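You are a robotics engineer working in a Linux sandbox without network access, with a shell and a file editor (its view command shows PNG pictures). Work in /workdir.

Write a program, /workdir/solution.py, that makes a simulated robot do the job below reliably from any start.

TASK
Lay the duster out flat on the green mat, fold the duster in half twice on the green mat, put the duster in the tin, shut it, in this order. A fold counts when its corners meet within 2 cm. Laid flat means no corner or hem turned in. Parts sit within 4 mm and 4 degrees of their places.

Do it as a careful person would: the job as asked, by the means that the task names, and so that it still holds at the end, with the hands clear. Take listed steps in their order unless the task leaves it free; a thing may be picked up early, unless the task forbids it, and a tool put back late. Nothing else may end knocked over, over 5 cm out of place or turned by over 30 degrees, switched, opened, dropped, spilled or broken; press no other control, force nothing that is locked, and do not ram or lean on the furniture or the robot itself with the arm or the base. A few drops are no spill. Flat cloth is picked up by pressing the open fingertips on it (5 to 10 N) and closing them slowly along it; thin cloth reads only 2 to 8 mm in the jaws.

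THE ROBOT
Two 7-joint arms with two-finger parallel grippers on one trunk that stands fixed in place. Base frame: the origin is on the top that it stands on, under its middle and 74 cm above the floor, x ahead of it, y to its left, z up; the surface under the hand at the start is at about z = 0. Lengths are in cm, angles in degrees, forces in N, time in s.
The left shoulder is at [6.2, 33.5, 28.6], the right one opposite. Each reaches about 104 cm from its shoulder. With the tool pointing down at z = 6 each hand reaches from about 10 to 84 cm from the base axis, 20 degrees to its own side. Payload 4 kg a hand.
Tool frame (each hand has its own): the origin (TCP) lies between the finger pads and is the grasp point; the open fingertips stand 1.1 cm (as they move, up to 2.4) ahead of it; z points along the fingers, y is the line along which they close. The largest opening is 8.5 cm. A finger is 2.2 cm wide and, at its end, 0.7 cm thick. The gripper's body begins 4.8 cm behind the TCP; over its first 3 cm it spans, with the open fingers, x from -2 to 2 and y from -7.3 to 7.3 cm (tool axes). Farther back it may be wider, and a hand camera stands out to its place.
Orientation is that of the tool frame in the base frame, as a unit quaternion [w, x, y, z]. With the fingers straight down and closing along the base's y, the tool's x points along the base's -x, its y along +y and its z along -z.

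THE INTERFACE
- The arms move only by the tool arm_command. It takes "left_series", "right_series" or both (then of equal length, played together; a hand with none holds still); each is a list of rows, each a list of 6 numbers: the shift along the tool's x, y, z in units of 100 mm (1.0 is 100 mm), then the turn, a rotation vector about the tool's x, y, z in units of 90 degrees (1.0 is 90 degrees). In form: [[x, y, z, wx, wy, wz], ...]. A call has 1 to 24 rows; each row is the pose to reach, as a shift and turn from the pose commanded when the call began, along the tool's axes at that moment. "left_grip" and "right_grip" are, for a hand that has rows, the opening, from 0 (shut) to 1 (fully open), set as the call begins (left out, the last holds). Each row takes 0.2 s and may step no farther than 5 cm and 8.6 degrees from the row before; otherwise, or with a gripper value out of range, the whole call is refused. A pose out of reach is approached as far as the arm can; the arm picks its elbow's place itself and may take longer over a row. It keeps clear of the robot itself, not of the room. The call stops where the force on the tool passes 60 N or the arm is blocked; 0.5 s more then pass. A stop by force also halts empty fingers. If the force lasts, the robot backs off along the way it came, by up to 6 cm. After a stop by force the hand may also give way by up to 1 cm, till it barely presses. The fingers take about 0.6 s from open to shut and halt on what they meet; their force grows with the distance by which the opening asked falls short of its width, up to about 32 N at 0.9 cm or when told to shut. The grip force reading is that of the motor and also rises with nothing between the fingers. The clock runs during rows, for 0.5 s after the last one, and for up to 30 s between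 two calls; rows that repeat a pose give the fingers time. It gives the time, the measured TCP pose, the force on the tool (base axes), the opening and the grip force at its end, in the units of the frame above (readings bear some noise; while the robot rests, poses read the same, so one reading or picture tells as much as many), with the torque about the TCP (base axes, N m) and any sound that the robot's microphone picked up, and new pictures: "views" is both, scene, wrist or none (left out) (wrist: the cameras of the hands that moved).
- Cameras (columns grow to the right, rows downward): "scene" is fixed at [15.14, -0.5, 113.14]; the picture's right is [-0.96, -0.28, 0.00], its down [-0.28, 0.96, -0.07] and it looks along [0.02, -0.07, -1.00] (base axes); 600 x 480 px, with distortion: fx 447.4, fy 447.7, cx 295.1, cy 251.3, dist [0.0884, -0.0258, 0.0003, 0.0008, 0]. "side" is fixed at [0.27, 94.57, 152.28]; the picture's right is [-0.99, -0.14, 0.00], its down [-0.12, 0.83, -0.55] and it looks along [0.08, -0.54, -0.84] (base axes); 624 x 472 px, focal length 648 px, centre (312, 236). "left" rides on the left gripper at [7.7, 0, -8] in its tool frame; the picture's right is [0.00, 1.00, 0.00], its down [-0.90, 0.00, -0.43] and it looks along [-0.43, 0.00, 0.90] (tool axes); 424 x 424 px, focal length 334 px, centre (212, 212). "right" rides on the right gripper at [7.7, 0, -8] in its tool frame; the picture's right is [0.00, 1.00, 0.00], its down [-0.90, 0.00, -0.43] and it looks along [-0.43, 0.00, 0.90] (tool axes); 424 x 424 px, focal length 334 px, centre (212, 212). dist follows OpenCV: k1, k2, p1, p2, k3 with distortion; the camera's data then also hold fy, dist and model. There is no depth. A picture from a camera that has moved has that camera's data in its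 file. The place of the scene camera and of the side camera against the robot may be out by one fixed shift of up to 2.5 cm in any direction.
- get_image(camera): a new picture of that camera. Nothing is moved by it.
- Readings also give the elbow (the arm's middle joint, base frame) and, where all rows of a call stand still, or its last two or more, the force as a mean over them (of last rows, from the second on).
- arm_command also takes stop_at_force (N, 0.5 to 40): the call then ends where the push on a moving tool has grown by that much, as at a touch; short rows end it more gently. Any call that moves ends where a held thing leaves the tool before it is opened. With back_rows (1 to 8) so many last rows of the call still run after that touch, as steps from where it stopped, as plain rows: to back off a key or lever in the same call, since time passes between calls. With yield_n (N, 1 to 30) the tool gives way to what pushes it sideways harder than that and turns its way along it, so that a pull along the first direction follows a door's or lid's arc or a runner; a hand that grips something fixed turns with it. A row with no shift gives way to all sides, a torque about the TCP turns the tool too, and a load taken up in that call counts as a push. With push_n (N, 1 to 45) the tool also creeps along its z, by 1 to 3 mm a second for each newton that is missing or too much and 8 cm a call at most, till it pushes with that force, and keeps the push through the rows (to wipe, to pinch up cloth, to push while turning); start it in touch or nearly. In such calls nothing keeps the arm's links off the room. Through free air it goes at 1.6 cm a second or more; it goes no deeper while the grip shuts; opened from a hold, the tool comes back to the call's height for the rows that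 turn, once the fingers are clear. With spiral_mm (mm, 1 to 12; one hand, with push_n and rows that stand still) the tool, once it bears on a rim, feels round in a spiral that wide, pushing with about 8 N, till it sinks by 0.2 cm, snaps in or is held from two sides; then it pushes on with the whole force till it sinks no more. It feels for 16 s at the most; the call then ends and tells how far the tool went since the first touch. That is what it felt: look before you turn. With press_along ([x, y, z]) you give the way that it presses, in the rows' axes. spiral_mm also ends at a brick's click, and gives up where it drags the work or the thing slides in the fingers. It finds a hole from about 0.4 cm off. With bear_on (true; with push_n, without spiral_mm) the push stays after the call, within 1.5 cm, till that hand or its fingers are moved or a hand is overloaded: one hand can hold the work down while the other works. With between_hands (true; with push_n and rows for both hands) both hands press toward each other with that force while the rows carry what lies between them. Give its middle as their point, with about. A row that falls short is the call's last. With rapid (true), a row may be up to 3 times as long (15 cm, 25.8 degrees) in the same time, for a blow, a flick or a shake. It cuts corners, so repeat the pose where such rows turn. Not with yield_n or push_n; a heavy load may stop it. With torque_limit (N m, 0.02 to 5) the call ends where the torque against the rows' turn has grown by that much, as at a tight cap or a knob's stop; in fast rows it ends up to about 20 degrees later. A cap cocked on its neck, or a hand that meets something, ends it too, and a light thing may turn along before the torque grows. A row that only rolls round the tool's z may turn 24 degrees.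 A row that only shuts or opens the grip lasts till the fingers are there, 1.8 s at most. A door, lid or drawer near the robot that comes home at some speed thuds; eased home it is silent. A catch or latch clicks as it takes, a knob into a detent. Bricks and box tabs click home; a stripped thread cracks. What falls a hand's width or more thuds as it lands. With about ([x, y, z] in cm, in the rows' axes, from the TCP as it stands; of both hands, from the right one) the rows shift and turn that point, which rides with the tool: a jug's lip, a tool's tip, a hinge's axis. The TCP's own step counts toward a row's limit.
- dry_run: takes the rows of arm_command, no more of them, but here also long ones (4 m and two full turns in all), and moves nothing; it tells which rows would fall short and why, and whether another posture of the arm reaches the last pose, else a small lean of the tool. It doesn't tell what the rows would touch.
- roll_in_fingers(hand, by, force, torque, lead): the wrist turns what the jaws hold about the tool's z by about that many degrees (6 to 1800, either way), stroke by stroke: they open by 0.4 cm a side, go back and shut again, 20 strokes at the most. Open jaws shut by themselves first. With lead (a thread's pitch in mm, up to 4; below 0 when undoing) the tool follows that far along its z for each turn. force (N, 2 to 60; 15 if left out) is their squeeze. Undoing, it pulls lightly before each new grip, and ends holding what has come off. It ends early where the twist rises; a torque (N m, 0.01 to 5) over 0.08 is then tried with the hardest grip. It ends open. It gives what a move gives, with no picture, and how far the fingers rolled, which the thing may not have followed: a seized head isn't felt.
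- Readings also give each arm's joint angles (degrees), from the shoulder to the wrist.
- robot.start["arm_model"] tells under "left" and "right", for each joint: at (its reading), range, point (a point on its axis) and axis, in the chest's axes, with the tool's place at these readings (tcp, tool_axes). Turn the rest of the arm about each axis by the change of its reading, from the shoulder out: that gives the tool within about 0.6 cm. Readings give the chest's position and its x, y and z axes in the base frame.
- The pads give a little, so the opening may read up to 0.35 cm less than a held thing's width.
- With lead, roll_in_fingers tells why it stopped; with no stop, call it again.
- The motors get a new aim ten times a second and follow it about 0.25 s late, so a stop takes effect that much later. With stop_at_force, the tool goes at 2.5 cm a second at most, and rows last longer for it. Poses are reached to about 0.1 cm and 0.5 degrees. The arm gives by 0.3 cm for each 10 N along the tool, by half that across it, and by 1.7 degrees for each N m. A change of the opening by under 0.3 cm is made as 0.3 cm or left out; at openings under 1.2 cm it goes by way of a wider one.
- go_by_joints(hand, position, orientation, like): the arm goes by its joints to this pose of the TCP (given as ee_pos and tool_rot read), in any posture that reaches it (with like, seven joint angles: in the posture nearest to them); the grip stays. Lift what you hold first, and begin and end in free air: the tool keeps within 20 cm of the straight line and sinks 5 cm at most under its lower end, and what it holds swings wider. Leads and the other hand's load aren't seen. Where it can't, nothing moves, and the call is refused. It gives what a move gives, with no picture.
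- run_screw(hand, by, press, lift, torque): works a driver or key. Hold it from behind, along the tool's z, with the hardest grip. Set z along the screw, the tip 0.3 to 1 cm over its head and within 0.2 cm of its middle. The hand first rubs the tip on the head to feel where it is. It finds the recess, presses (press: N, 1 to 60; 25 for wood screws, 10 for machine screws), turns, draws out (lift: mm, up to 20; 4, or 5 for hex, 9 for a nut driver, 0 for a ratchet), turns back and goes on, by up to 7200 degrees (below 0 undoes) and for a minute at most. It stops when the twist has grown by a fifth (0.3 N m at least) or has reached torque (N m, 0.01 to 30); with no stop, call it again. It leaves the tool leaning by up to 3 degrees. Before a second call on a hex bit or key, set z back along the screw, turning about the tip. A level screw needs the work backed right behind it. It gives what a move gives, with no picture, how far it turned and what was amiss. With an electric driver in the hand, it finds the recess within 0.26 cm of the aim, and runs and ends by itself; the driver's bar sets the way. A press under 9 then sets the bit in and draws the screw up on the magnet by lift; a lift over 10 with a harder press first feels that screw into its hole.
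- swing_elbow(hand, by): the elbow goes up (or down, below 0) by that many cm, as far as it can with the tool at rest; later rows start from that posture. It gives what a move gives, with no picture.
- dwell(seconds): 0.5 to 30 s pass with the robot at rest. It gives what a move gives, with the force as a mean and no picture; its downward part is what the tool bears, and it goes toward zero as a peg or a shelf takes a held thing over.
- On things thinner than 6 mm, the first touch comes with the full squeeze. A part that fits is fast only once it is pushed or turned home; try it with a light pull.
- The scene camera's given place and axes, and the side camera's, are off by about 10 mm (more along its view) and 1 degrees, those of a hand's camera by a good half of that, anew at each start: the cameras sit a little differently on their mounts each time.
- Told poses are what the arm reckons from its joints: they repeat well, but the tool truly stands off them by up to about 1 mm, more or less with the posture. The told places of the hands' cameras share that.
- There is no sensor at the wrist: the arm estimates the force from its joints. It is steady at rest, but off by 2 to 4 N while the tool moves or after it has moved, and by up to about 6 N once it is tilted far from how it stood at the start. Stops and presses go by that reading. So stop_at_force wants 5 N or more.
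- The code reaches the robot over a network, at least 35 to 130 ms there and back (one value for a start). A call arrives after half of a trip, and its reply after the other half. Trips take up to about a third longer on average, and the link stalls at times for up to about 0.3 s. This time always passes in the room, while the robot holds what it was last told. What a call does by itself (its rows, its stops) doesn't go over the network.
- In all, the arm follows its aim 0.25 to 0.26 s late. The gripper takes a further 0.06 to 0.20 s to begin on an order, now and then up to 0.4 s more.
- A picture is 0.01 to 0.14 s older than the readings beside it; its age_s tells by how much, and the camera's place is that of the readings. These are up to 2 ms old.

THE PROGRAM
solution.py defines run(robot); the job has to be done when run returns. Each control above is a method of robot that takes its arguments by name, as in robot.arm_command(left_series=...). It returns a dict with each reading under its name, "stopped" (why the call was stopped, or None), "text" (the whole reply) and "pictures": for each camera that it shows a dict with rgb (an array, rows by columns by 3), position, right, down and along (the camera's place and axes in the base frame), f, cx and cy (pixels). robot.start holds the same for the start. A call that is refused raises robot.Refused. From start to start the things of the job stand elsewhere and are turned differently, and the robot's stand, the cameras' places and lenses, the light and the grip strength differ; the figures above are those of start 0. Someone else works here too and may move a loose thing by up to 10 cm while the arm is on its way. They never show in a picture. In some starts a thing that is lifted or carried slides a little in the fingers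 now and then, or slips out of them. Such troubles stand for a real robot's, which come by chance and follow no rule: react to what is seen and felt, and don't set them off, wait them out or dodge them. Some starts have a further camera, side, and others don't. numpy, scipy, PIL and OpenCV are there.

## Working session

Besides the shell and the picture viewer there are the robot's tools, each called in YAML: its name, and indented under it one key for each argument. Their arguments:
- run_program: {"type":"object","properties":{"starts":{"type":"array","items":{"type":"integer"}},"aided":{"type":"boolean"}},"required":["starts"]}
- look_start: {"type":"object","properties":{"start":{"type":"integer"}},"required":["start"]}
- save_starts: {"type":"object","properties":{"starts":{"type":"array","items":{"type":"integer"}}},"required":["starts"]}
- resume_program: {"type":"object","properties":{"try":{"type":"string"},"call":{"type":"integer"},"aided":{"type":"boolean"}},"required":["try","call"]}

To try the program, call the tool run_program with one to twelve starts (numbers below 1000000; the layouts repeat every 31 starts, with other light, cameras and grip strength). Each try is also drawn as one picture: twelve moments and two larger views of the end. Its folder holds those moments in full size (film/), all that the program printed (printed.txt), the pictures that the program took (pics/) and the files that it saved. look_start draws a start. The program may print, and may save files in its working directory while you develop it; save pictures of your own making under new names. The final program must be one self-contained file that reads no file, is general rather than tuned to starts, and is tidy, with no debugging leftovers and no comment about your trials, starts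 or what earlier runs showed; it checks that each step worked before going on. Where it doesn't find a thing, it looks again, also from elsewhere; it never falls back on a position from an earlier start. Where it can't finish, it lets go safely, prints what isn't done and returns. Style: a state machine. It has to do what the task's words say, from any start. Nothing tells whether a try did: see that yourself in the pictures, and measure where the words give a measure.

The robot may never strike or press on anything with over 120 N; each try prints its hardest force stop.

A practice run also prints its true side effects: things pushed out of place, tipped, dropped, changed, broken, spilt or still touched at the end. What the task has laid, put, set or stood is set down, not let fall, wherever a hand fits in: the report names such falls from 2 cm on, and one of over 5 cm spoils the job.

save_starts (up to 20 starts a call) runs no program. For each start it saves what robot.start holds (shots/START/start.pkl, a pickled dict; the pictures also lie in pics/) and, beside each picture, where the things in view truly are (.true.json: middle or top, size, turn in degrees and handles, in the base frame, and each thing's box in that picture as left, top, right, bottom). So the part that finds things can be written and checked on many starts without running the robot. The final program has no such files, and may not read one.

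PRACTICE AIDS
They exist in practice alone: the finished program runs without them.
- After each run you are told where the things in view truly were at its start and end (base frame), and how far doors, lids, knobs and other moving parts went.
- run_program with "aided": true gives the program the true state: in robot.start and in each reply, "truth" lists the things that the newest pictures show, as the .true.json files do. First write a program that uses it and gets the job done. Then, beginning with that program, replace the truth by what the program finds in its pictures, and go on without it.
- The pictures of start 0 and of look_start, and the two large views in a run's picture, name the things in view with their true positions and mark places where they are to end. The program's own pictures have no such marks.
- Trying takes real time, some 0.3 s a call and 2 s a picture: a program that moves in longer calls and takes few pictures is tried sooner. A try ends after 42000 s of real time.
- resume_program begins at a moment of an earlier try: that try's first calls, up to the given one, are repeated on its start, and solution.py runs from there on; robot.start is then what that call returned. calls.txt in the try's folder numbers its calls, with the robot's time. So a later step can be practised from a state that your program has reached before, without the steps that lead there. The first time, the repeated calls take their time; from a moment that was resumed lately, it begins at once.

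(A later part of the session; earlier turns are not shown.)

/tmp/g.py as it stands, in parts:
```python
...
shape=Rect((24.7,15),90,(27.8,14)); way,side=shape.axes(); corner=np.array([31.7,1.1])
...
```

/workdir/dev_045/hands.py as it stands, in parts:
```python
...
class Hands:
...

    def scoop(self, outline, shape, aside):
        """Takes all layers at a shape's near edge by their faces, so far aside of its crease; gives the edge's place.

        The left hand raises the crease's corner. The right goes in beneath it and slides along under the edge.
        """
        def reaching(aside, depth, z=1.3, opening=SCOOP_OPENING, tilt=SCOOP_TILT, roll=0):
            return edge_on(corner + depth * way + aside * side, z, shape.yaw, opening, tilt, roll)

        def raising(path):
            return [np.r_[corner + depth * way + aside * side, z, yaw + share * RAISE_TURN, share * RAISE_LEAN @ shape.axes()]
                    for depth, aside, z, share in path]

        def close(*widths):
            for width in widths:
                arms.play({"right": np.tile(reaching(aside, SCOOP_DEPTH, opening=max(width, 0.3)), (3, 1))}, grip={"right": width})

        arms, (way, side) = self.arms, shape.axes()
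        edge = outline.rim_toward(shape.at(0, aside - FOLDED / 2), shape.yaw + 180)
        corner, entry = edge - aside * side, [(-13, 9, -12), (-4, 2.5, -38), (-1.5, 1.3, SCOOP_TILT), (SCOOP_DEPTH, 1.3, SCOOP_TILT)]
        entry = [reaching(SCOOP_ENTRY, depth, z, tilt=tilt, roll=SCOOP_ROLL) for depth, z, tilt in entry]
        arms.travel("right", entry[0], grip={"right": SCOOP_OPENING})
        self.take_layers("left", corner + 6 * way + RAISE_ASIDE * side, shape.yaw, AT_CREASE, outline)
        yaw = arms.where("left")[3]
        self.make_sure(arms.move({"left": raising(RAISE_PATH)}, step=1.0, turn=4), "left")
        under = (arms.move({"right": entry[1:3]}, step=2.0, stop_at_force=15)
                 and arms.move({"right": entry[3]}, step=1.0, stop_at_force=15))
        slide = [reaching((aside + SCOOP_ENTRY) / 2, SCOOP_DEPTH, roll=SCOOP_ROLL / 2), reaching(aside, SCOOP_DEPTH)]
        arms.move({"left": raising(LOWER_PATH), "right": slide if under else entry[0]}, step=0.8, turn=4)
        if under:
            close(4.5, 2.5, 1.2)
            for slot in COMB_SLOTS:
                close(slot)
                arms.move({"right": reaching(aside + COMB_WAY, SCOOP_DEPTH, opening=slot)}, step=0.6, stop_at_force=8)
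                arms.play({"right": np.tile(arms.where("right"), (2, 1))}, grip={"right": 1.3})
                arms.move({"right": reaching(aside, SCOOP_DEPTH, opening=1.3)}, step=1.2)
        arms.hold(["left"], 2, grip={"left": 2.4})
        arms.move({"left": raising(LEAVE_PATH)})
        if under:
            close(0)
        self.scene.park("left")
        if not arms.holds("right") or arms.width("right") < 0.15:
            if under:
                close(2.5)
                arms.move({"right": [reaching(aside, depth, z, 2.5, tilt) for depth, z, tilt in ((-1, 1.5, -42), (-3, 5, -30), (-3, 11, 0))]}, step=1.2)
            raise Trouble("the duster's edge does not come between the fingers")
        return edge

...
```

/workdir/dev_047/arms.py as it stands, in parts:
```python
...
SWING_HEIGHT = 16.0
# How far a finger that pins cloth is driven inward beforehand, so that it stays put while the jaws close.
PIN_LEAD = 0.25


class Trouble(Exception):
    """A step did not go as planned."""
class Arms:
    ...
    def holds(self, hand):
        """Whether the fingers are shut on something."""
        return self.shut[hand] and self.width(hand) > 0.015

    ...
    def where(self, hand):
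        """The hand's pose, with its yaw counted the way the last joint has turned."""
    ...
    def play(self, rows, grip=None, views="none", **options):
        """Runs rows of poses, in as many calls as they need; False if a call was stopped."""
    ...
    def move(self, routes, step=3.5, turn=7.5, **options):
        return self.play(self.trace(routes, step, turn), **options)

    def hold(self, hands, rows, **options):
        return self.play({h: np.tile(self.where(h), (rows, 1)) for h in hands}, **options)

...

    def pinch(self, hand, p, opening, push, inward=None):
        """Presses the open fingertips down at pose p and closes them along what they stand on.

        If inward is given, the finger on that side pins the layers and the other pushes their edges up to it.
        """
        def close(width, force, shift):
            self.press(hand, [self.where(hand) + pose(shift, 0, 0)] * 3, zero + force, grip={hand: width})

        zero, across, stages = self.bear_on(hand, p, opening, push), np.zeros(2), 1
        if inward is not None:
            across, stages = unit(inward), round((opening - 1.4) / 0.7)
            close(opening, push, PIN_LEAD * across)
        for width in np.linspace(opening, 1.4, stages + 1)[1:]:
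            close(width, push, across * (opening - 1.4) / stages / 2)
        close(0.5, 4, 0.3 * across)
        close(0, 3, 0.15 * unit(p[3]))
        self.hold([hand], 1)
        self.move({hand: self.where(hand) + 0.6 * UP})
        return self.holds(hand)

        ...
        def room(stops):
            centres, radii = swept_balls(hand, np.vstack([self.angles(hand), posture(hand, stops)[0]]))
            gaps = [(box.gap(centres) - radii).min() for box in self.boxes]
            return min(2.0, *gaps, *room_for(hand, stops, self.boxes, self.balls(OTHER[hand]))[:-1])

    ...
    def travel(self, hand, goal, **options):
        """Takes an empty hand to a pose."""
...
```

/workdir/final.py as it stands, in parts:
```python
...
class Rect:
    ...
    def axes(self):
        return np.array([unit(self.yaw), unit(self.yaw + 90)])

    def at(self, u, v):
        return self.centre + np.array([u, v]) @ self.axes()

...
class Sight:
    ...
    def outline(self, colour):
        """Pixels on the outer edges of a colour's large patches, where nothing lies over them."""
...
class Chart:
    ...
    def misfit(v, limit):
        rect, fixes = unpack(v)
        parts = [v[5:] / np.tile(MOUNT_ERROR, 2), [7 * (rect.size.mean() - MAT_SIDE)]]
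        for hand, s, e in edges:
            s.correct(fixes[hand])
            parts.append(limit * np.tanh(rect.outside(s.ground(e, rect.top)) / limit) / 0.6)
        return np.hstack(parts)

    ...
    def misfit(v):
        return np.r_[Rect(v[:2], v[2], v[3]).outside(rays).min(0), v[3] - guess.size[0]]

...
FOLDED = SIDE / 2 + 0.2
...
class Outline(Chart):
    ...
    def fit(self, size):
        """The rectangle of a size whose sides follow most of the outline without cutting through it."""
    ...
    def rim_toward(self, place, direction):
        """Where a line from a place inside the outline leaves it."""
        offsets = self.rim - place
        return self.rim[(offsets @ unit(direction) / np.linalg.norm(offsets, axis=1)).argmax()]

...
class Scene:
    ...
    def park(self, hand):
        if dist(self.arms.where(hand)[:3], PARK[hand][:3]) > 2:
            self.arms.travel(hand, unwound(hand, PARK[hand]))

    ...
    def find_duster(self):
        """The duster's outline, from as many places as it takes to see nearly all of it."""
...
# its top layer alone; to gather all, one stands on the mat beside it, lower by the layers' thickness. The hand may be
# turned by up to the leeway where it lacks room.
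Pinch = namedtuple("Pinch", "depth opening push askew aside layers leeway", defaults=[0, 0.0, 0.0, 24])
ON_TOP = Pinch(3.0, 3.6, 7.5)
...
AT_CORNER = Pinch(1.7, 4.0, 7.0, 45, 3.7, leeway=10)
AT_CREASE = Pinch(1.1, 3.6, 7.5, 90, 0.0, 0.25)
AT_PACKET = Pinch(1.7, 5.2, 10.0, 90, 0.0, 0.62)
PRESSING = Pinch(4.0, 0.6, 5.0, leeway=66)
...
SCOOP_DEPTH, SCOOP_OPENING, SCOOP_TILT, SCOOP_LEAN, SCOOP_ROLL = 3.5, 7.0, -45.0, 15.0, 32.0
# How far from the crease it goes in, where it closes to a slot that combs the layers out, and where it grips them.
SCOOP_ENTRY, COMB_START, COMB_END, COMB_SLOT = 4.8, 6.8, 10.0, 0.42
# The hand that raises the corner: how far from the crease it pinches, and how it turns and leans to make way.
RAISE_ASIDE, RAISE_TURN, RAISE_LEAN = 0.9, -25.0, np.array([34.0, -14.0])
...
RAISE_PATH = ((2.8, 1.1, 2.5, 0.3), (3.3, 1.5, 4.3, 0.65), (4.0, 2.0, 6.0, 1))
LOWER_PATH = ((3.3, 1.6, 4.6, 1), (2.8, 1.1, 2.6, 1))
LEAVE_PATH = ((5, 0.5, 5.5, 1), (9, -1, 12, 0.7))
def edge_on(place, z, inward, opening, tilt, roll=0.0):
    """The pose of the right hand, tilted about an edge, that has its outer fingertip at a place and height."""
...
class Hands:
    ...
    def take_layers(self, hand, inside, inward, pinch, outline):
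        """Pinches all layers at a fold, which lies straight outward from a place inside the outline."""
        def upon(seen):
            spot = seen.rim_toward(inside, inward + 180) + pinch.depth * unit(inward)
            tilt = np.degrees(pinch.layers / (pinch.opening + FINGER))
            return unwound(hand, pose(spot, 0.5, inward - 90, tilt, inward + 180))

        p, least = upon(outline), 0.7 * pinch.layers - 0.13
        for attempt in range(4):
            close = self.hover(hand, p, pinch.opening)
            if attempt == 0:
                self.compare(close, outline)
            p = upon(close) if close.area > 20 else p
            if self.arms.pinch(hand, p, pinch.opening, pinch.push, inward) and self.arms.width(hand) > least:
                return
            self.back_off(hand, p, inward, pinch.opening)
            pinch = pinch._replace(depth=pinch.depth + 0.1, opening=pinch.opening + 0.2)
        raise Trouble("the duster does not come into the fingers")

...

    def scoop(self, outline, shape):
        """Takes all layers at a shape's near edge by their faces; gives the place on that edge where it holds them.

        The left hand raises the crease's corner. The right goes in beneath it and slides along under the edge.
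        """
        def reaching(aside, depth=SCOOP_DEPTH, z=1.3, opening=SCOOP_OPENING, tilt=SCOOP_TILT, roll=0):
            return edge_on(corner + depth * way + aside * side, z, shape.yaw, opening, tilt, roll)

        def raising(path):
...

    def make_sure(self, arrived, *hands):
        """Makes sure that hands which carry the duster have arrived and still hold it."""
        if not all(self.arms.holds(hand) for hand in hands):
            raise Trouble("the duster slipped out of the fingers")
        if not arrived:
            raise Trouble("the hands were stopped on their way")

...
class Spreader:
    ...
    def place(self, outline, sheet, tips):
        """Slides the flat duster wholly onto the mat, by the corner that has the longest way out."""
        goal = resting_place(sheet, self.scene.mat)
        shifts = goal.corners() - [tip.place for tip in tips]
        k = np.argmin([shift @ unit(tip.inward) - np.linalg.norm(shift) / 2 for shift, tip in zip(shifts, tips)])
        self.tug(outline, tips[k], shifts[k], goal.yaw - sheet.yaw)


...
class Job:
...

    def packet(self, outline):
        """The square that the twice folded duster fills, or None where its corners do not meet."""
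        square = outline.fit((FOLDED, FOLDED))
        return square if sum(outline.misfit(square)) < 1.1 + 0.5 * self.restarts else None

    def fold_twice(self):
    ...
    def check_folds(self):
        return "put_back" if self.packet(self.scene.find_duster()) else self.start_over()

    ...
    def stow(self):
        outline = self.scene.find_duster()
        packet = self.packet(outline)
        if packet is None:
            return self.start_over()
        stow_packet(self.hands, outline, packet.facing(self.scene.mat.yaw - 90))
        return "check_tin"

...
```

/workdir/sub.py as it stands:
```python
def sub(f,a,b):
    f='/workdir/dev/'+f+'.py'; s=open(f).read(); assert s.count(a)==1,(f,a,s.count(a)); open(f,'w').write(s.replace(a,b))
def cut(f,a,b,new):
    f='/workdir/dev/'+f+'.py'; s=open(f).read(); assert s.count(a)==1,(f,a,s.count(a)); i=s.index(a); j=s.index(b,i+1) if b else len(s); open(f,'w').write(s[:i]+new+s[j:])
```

```bash
cd /workdir; cat sub.py; cp dev_045/fold.py dev/fold.py; python3 - <<'EOF'
from sub import *
sub('hands','''# How far from the crease it goes in, where it closes to a slot that combs the layers out, and where it grips them.
SCOOP_ENTRY, COMB_START, COMB_END, COMB_SLOT = 4.8, 6.8, 10.0, 0.42
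''','''# How far from the crease it goes in, the slots that it closes to while it combs the layers out, and how far it combs.
SCOOP_ENTRY, COMB_SLOTS, COMB_WAY = 4.8, (0.7, 0.5, 0.38), 3.0
# Its depth, height and tilt on the way in, and on the way out if it has got nothing.
ENTRY_PATH = ((-13, 9, -12), (-4, 2.5, -38), (-1.5, 1.3, SCOOP_TILT), (SCOOP_DEPTH, 1.3, SCOOP_TILT))
EXIT_PATH = ((-1, 1.5, -42), (-3, 5, -30), (-3, 11, 0))
''')
cut('hands','    def scoop(self','    def make_sure','''    def scoop(self, outline, shape, aside):
        """Takes all layers at a shape's near edge by their faces, so far aside of its crease; gives the edge's place.

        The left hand raises the crease's corner. The right goes in beneath it and slides along under the edge.
        """
        def reaching(aside, depth=SCOOP_DEPTH, z=1.3, opening=SCOOP_OPENING, tilt=SCOOP_TILT, roll=0):
            return edge_on(corner + depth * way + aside * side, z, shape.yaw, opening, tilt, roll)

        def raising(path):
            return [np.r_[corner + depth * way + off * side, z, yaw + share * RAISE_TURN, share * RAISE_LEAN @ shape.axes()]
                    for depth, off, z, share in path]

        def close(*widths):
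            for width in widths:
                arms.play({"right": np.tile(reaching(aside, opening=max(width, 0.3)), (3, 1))}, grip={"right": width})

        def comb():
            close(4.5, 2.5, 1.2)
            for slot in COMB_SLOTS:
                close(slot)
                arms.move({"right": reaching(aside + COMB_WAY, opening=slot)}, step=0.6, stop_at_force=8)
                arms.hold(["right"], 2, grip={"right": 1.3})
                arms.move({"right": reaching(aside, opening=1.3)}, step=1.2)

        arms, (way, side) = self.arms, shape.axes()
        edge = outline.rim_toward(shape.at(0, aside - FOLDED / 2), shape.yaw + 180)
        corner = edge - aside * side
        entry = [reaching(SCOOP_ENTRY, depth, z, tilt=tilt, roll=SCOOP_ROLL) for depth, z, tilt in ENTRY_PATH]
        arms.travel("right", entry[0], grip={"right": SCOOP_OPENING})
        self.take_layers("left", corner + 6 * way + RAISE_ASIDE * side, shape.yaw, AT_CREASE, outline)
        yaw = arms.where("left")[3]
        self.make_sure(arms.move({"left": raising(RAISE_PATH)}, step=1.0, turn=4), "left")
        under = (arms.move({"right": entry[1:3]}, step=2.0, stop_at_force=15)
                 and arms.move({"right": entry[3]}, step=1.0, stop_at_force=15))
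        slide = [reaching((aside + SCOOP_ENTRY) / 2, roll=SCOOP_ROLL / 2), reaching(aside)]
        arms.move({"left": raising(LOWER_PATH), "right": slide if under else entry[0]}, step=0.8, turn=4)
        if under:
            comb()
        arms.hold(["left"], 2, grip={"left": 2.4})
        arms.move({"left": raising(LEAVE_PATH)})
        if under:
            close(0)
        self.scene.park("left")
        if not arms.holds("right") or arms.width("right") < 0.15:
            if under:
                close(2.5)
                arms.move({"right": [reaching(aside, depth, z, 2.5, tilt) for depth, z, tilt in EXIT_PATH]}, step=1.2)
            raise Trouble("the duster's edge does not come between the fingers")
        return edge

''')
sub('arms','''# How far a finger that pins cloth is driven inward beforehand, so that it stays put while the jaws close.
PIN_LEAD = 0.25
''','')
sub('arms','def pinch(self, hand, p, opening, push, inward=None):','def pinch(self, hand, p, opening, push, inward=None, lead=0.0):')
sub('arms','''the finger on that side pins the layers and the other pushes their edges up to it.
''','''the finger on that side pins the layers and the other pushes their edges up to it.
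        The pinning finger is first driven inward by lead, so that it stays put while the jaws close.
''')
sub('arms','''            close(opening, push, PIN_LEAD * across)
''','''        if lead:
            close(opening, push, lead * across)
''')
sub('hands','''# turned by up to the leeway where it lacks room.
Pinch = namedtuple("Pinch", "depth opening push askew aside layers leeway", defaults=[0, 0.0, 0.0, 24])''','''# turned by up to the leeway where it lacks room.
Pinch = namedtuple("Pinch", "depth opening push askew aside layers lead leeway", defaults=[0, 0.0, 0.0, 0.0, 24])''')
sub('hands','Pinch(1.7, 5.2, 10.0, 90, 0.0, 0.62)','Pinch(1.7, 5.2, 10.0, 90, layers=0.62, lead=0.25)')
sub('hands','Pinch(1.1, 3.6, 7.5, 90, 0.0, 0.25)','Pinch(1.1, 3.6, 7.5, 90, layers=0.25)')
sub('hands','''            if self.arms.pinch(hand, p, pinch.opening, pinch.push, inward) and self.arms.width(hand) > least:''','''            if self.arms.pinch(hand, p, pinch.opening, pinch.push, inward, pinch.lead) and self.arms.width(hand) > least:''')
EOF
sed -n 135,162p dev/arms.py; cat t36.py t42.py; python3 t42.py 038 044 2>&1 | tail -30
```

```text
def sub(f,a,b):
    f='/workdir/dev/'+f+'.py'; s=open(f).read(); assert s.count(a)==1,(f,a,s.count(a)); open(f,'w').write(s.replace(a,b))
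def cut(f,a,b,new):
    f='/workdir/dev/'+f+'.py'; s=open(f).read(); assert s.count(a)==1,(f,a,s.count(a)); i=s.index(a); j=s.index(b,i+1) if b else len(s); open(f,'w').write(s[:i]+new+s[j:])
        self.press(hand, [self.where(hand)] * 2, zero + push)
        return zero

    def pinch(self, hand, p, opening, push, inward=None, lead=0.0):
        """Presses the open fingertips down at pose p and closes them along what they stand on.

        If inward is given, the finger on that side pins the layers and the other pushes their edges up to it.
        The pinning finger is first driven inward by lead, so that it stays put while the jaws close.
        """
        def close(width, force, shift):
            self.press(hand, [self.where(hand) + pose(shift, 0, 0)] * 3, zero + force, grip={hand: width})

        zero, across, stages = self.bear_on(hand, p, opening, push), np.zeros(2), 1
        if inward is not None:
            across, stages = unit(inward), round((opening - 1.4) / 0.7)
        if lead:
            close(opening, push, lead * across)
        for width in np.linspace(opening, 1.4, stages + 1)[1:]:
            close(width, push, across * (opening - 1.4) / stages / 2)
        close(0.5, 4, 0.3 * across)
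        close(0, 3, 0.15 * unit(p[3]))
        self.hold([hand], 1)
        self.move({hand: self.where(hand) + 0.6 * UP})
        return self.holds(hand)

    def glide(self, routes, fixed_end=True, step=3.5, **options):
        """Moves along routes with the hands leaned as they need; a way without room is refused."""
        rows = self.trace(self.steer(routes, fixed_end, step), 4.4, 7.9)
# packet pinch: parameters, widths, corner spread before and after
import sys,glob,re,ast,numpy as np
np.set_printoptions(precision=1,suppress=True,floatmode='fixed',sign=' ',linewidth=200)
for r in sys.argv[1:]:
  for d in sorted(glob.glob(f'runs/{r}_start*'),key=lambda s:int(s.split('start')[-1])):
    try: L=open(d+'/log.txt').read().split('\n')
    except: continue
    st=None; D0=D1=None; ws=[]; par=None; hang=None; seq=[]; order=None; pend=False; done=False; S=''
    for l in L:
        if l.startswith('STATE'):
            if st=='stow' and par: done=True
            st=l.split()[1]; pend=True
        if done and st!='check_tin': break
        if l.startswith('>> S'): S=l[3:5]
        m=re.match(r'(\d+) \w+ t=',l)
        if m: push='push_n' in l
        if l.startswith('    r [') and st=='stow':
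            p=np.array(ast.literal_eval(l[6:l.index(']')+1])); w=float(l.split(' w ')[1].split()[0]); F=ast.literal_eval(l[l.index('F [')+2:].split(']')[0]+']')
            if push and hang is None: seq.append((w,F[1],p[1],p[2]))
        if l.startswith('== pinch') and st=='stow' and 'right' in l:
            m=re.match(r'== pinch \[\. right (\[.*?\]) (\S+) (\S+)',l); P0=ast.literal_eval(m[1]); par=f'o{m[2][:3]} p{m[3][:4]} tilt{np.hypot(*P0[4:]):.1f}'; ws.append(w); sq=seq; seq=[]
        if l.startswith('    T'):
            T=np.array(ast.literal_eval(l[6:l.index(' top')])); D=np.linalg.norm(T[:,None]-T,axis=-1).max()
            if st=='stow' and D0 is None: D0=D; T0=T
            if st=='stow' and par and p[2]>18 and hang is None: hang=(T[:,2]-p[2]).min(); wh=w
            if st in('stow','check_tin') and hang and p[2]<6 or st=='check_tin': D1=D; T1=T
    if par and D1 and hang:
        M=lambda T:np.linalg.norm(T[:,None,:2]-T[:,:2],axis=-1)
        print(d[5:8],d[14:].ljust(3),S,par,'w',ws,wh,'hang%.1f'%hang,'D %.1f -> %.1f'%(D0,D1),'chg %.1f'%abs(M(T1)-M(T0)).max(),' '.join(f'{a:.1f}({b:.0f})' for a,b,c,z in sq[:-1]))
# packet pinch: parameters, widths, corner spread before and after
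import sys,glob,re,ast,numpy as np
np.set_printoptions(precision=1,suppress=True,floatmode='fixed',sign=' ',linewidth=200)
for r in sys.argv[1:]:
  for d in sorted(glob.glob(f'runs/{r}_start*'),key=lambda s:int(s.split('start')[-1])):
    try: L=open(d+'/log.txt').read().split('\n')
    except: continue
    st=None; D0=D1=None; ws=[]; par=None; hang=None; seq=[]; order=None; pend=False; done=False; S=''
    for l in L:
        if l.startswith('STATE'):
            if st=='stow' and par: done=True
            st=l.split()[1]; pend=True
        if done and st!='check_tin': break
        if l.startswith('>> S'): S=l[3:5]
        m=re.match(r'(\d+) \w+ t=',l)
        if m: push='push_n' in l
        if l.startswith('    r [') and st=='stow':
            p=np.array(ast.literal_eval(l[6:l.index(']')+1])); w=float(l.split(' w ')[1].split()[0]); F=ast.literal_eval(l[l.index('F [')+2:].split(']')[0]+']')
            if push and hang is None: seq.append((w,F[1],p[1],p[2]))
        if l.startswith('== pinch') and st=='stow' and 'right' in l:
            m=re.match(r'== pinch \[\. right (\[.*?\]) (\S+) (\S+)',l); P0=ast.literal_eval(m[1]); par=f'o{m[2][:3]} p{m[3][:4]} tilt{np.hypot(*P0[4:]):.1f}'; ws.append(w); sq=seq; seq=[]
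        if l.startswith('    T'):
            T=np.array(ast.literal_eval(l[6:l.index(' top')])); D=np.linalg.norm(T[:,None]-T,axis=-1).max()
            if st=='stow' and D0 is None: D0=D; T0=T
            if st=='stow' and par and p[2]>18 and hang is None: hang=(T[:,2]-p[2]).min(); wh=w
            if st in('stow','check_tin') and hang and p[2]<6 or st=='check_tin': D1=D; T1=T
    if par and D1 and hang:
        M=lambda T:np.linalg.norm(T[:,None,:2]-T[:,:2],axis=-1)
        print(d[5:8],d[14:].ljust(3),S,par,'w',ws,wh,'chg %.1f'%abs(M(T1)-M(T0)).max(),'in',' '.join(f'{c+a/2-sq[0][2]-sq[0][0]/2:+.1f}' for a,b,c,z in sq[1:-1]),'z',' '.join(f'{z:.2f}' for a,b,c,z in sq[:-1]))
038 0   S1 o6.2 p10.0 tilt6.0 w [0.96] 0.92 chg 1.9 in +0.1 -0.0 +0.1 -0.0 -0.1 -0.1 +0.1 +0.3 +0.3 z 2.30 2.27 2.38 2.49 2.59 2.66 2.67 2.69 2.71 2.73
038 3   S0 o5.2 p10.0 tilt6.0 w [1.04] 1.04 chg 0.5 in +0.1 -0.1 -0.1 -0.0 +0.0 -0.0 +0.2 z 2.55 2.52 2.57 2.70 2.73 2.74 2.80 2.83
038 7   S0 o5.2 p10.0 tilt6.0 w [0.97] 0.97 chg 1.1 in +0.1 -0.2 -0.3 -0.1 +0.1 +0.1 +0.2 z 2.50 2.48 2.57 2.67 2.70 2.73 2.74 2.84
038 8   S0 o5.2 p10.0 tilt6.0 w [1.04] 1.04 chg 1.1 in +0.1 -0.1 -0.0 +0.0 +0.1 +0.1 +0.3 z 2.52 2.50 2.59 2.66 2.71 2.74 2.76 2.83
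038 12  S0 o5.2 p10.0 tilt6.0 w [0.95] 0.68 chg 0.9 in +0.1 -0.0 +0.0 -0.1 +0.1 +0.1 +0.2 z 2.54 2.52 2.62 2.70 2.74 2.75 2.79 2.86
038 14  S1 o6.2 p10.0 tilt6.0 w [0.59] 0.59 chg 0.7 in +0.1 -0.2 -0.2 -0.1 -0.4 -0.2 -0.1 +0.1 +0.0 z 2.22 2.19 2.27 2.40 2.52 2.57 2.58 2.61 2.63 2.71
044 155 S0 o5.7 p10.0 tilt5.4 w [0.76] 0.72 chg 1.5 in -0.4 -0.3 -0.4 -0.1 -0.0 -0.2 -0.1 z 2.51 2.59 2.71 2.80 2.85 2.87 2.95 2.97
044 157 S0 o5.7 p10.0 tilt5.4 w [0.33] 0.33 chg 1.7 in -0.4 -0.4 -0.2 -0.3 -0.1 +0.0 -0.2 z 2.34 2.40 2.51 2.56 2.64 2.66 2.69 2.78
044 158 S1 o5.7 p15.0 tilt5.4 w [0.97] 0.97 chg 0.4 in -0.5 -0.4 -0.5 -0.3 -0.1 +0.1 -0.1 z 2.44 2.47 2.58 2.68 2.76 2.75 2.82 2.87
044 160 S1 o5.7 p15.0 tilt5.4 w [1.05] 1.05 chg 0.6 in -0.4 -0.4 -0.3 -0.3 -0.0 -0.0 -0.0 z 2.42 2.47 2.57 2.68 2.74 2.77 2.78 2.88
044 161 S0 o5.7 p10.0 tilt5.4 w [0.43] 0.4 chg 2.7 in -0.4 -0.4 -0.5 -0.2 -0.1 -0.1 -0.4 z 2.42 2.48 2.63 2.72 2.77 2.79 2.84 2.91
044 162 S0 o5.7 p10.0 tilt5.4 w [0.72] 0.72 chg 1.5 in -0.3 -0.2 -0.4 -0.0 -0.2 -0.1 -0.1 z 2.40 2.47 2.59 2.66 2.72 2.74 2.79 2.84
044 163 S1 o5.7 p15.0 tilt5.4 w [0.36] 0.36 chg 0.5 in -0.5 -0.5 -0.4 -0.3 -0.1 -0.1 -0.4 z 2.43 2.45 2.59 2.69 2.73 2.74 2.82 2.89
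044 165 S1 o5.7 p15.0 tilt5.4 w [1.03] 1.03 chg 0.9 in -0.6 -0.7 -0.5 -0.2 -0.0 -0.2 -0.1 z 2.38 2.45 2.54 2.62 2.70 2.73 2.77 2.84
044 167 S0 o5.7 p10.0 tilt5.4 w [0.8] 0.76 chg 0.9 in -0.4 -0.4 -0.4 -0.3 -0.1 +0.1 -0.1 z 2.38 2.47 2.63 2.70 2.71 2.75 2.79 2.86
044 169 S0 o5.7 p10.0 tilt5.4 w [0.43] 0.41 chg 1.7 in -0.3 -0.4 -0.0 +0.2 -0.0 -0.1 -0.2 z 2.38 2.45 2.57 2.67 2.67 2.75 2.78 2.88
044 173 S1 o5.7 p15.0 tilt5.4 w [0.48] 0.48 chg 2.2 in -0.5 -0.1 -0.5 -0.1 -0.2 +0.0 +0.2 z 2.41 2.43 2.59 2.65 2.74 2.74 2.75 2.85
044 181 S1 o5.7 p15.0 tilt5.4 w [0.61] 0.61 chg 1.8 in -0.4 -0.3 -0.4 -0.4 +0.1 +0.1 -0.3 z 2.37 2.44 2.55 2.65 2.70 2.74 2.76 2.85
```

```bash
cd /workdir; cat t43.py | head -30; python3 t43.py 044 045 047 2>&1 | tail -45
```

```text
from off import *
import pickle,ast
rows=[]
for r in sys.argv[1:]:
  for dd in sorted(glob.glob(f'runs/{r}_start*')):
    run=dd[5:]; n=0; on=False; hit=None
    for l in open(dd+'/log.txt'):
        m=re.match(r'(\d+) \w+ t=',l)
        if m: n=int(m[1])
        if l.startswith('STATE'): on=l.split()[1]=='check_folds'
        if l.startswith('== find_duster') and on: hit=n; break
    if not hit: continue
    st=pickle.load(open(sorted(glob.glob(f'runs/{run}/state*.pk'))[-1],'rb'))
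    d=ld(run,hit); r0=R0(); r0.start=d; a=Arms(r0); c=[k for k in d['pictures'] if k in HANDS][0]; p=d['pictures'][c]
    s=Sight(p,st['gains'][c],st['fixes'][c],((),()),a.width(c)); t={t['name']:t for t in d['truth']}['duster']; T=np.array(t['own_corners'])
    o=Outline([s],t['centre'][:2],14); sh=o.fit((FOLDED,FOLDED)).facing(0); short,over=o.misfit(sh)
    al=(o.rim-sh.centre)@sh.axes().T; ext=al.max(0)-al.min(0); cg=np.linalg.norm(al-[al[:,0].min(),al[:,1].max()],axis=1).min()
    rows.append((np.linalg.norm(T[:,None]-T,axis=-1).max(),np.linalg.norm(T[:,None,:2]-T[:,:2],axis=-1).max(),run[:3]+'.'+run[9:],short,over,*ext,cg,o.area/784))
for x in sorted(rows): print('%.1f %.1f %-8s short %.2f over %.2f ext %.1f %.1f gap %.2f a %.3f'%x)
0.8 0.7 045.161  short 0.28 over 0.18 ext 14.2 14.4 gap 0.53 a 0.257
0.9 0.9 045.158  short 0.33 over 0.19 ext 14.2 14.4 gap 0.46 a 0.256
0.9 0.7 045.181  short 0.29 over 0.18 ext 14.2 14.4 gap 0.63 a 0.256
1.0 0.9 044.160  short 0.28 over 0.08 ext 14.2 14.2 gap 0.49 a 0.254
1.1 0.9 044.165  short 0.40 over 0.29 ext 14.2 14.5 gap 0.61 a 0.257
1.1 1.1 045.157  short 0.33 over 0.19 ext 14.2 14.5 gap 0.44 a 0.257
1.2 0.5 045.165  short 0.28 over 0.11 ext 14.3 14.2 gap 0.56 a 0.256
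1.2 1.2 044.157  short 0.56 over 0.21 ext 14.3 14.4 gap 0.54 a 0.256
1.2 1.2 047.314  short 0.44 over 0.12 ext 14.3 14.2 gap 0.66 a 0.253
1.2 1.2 045.167  short 0.51 over 0.23 ext 14.4 14.5 gap 0.53 a 0.258
1.3 1.2 044.158  short 0.31 over 0.15 ext 14.1 14.4 gap 0.56 a 0.255
1.3 1.1 047.319  short 0.44 over 0.92 ext 15.3 14.3 gap 0.58 a 0.266
1.3 1.1 047.339  short 0.83 over 0.18 ext 14.1 14.3 gap 0.42 a 0.248
1.4 0.6 044.163  short 0.28 over 0.31 ext 14.5 14.5 gap 0.77 a 0.260
1.4 0.6 045.163  short 0.21 over 0.20 ext 14.4 14.5 gap 0.51 a 0.259
1.4 0.9 045.160  short 0.32 over 0.16 ext 14.4 14.3 gap 0.66 a 0.256
1.4 1.1 044.169  short 0.34 over 0.31 ext 14.5 14.7 gap 0.68 a 0.264
1.5 1.5 047.334  short 0.91 over 0.71 ext 15.2 14.8 gap 0.75 a 0.272
1.7 1.0 044.173  short 0.41 over 0.22 ext 14.2 14.5 gap 0.58 a 0.256
1.8 1.1 045.173  short 0.36 over 0.21 ext 14.1 14.5 gap 0.52 a 0.255
2.0 2.0 047.340  short 0.80 over 0.93 ext 15.6 14.3 gap 0.95 a 0.266
2.0 1.7 047.338  short 0.75 over 0.99 ext 15.4 14.3 gap 1.20 a 0.263
2.1 2.1 044.162  short 0.25 over 0.17 ext 14.4 14.1 gap 0.52 a 0.256
2.2 2.2 047.323  short 0.59 over 1.24 ext 15.7 14.3 gap 1.46 a 0.265
2.2 2.2 044.155  short 0.50 over 0.25 ext 14.2 14.5 gap 0.42 a 0.259
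2.3 2.2 047.335  short 0.61 over 1.30 ext 15.8 14.3 gap 1.24 a 0.267
2.3 2.3 044.161  short 0.28 over 0.27 ext 14.4 14.6 gap 0.60 a 0.260
2.4 2.4 047.321  short 0.73 over 0.66 ext 15.4 14.4 gap 1.13 a 0.265
2.5 2.3 045.169  short 0.79 over 0.52 ext 14.2 14.9 gap 1.34 a 0.256
2.8 2.8 047.326  short 0.64 over 0.53 ext 15.2 14.1 gap 1.02 a 0.259
3.3 3.2 044.167  short 0.42 over 0.73 ext 14.6 14.9 gap 1.03 a 0.262
4.0 3.9 044.181  short 0.52 over 0.71 ext 15.2 14.8 gap 0.82 a 0.267
4.4 4.0 045.162  short 0.97 over 0.65 ext 14.4 14.9 gap 1.40 a 0.244
5.1 4.9 047.337  short 0.48 over 0.57 ext 14.9 14.1 gap 1.14 a 0.254
```

```bash
cd /workdir; python3 - <<'EOF'
from sub import *
sub('main','''    def packet(self, outline):
        """The square that the twice folded duster fills, or None where its corners do not meet."""
        square = outline.fit((FOLDED, FOLDED))
        return square if sum(outline.misfit(square)) < 1.1 + 0.5 * self.restarts else None
''','''    def packet(self, outline, allowed):
        """The square that the twice folded duster fills, or None where its corners do not meet."""
        square = outline.fit((FOLDED, FOLDED))
        return square if sum(outline.misfit(square)) < allowed + 0.5 * self.restarts else None
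''')
sub('main','self.packet(self.scene.find_duster()) else','self.packet(self.scene.find_duster(), 0.95) else')
sub('main','packet = self.packet(outline)','packet = self.packet(outline, 1.5)')
EOF
sed -e 's/^LIMIT.update.*/LIMIT.update(t=1100,real=4800)/' -e 's/^PUSH=.*/PUSH={341:10,342:13,343:10,347:13,356:10,363:13,364:10,368:13,344:10,348:13,350:10,353:13}/' dev/s12.py > dev/s13.py; sh mk.sh s13; V=2 python3 dev/fake.py 3 24.7 15 0 14 27.8 2>&1 | tail -8; sh ff.sh 3 2>&1 | tail -8; cp -r dev dev_048
```

```text
80 1 -1.3 [('r', [45, -10, 2, 90, 0, 0], -1.3, 28)]
81 0 -1.2 [('r', [45, -9, 3, 90, 0, 0], -1.2, 29)]
81 1 -1.2 [('r', [44, -10, 3, 92, 0, 0], -1.2, 28)]
81 2 -0.6 [('r', [42, -10, 3, 93, 0, 0], -0.6, 26)]
83 0 -1.3 [('r', [31, -12, 2, 107, 0, 0], -1.3, 12)]
83 1 -1.3 [('r', [31, -12, 2, 107, 0, 0], -1.3, 12)]
STATE stow 84 129.6
sim 169 cpu 14
[3] find_things 0 0;make_room 22 31.4;make_room 31 45.6;spread 33 48.2;spread 52 75.2;spread 90 136.2;spread 103 153.6;spread 116 178.4;fold_once 123 194.8;fold_twice 150 241.2;check_folds 198 310.6;put_back 200 313.6;put_back 209 329.6;stow 211 332.2;check_tin 235 372.8;shut 237 375.0;check_lid 248 390.4;sim 397 cpu 46;
```

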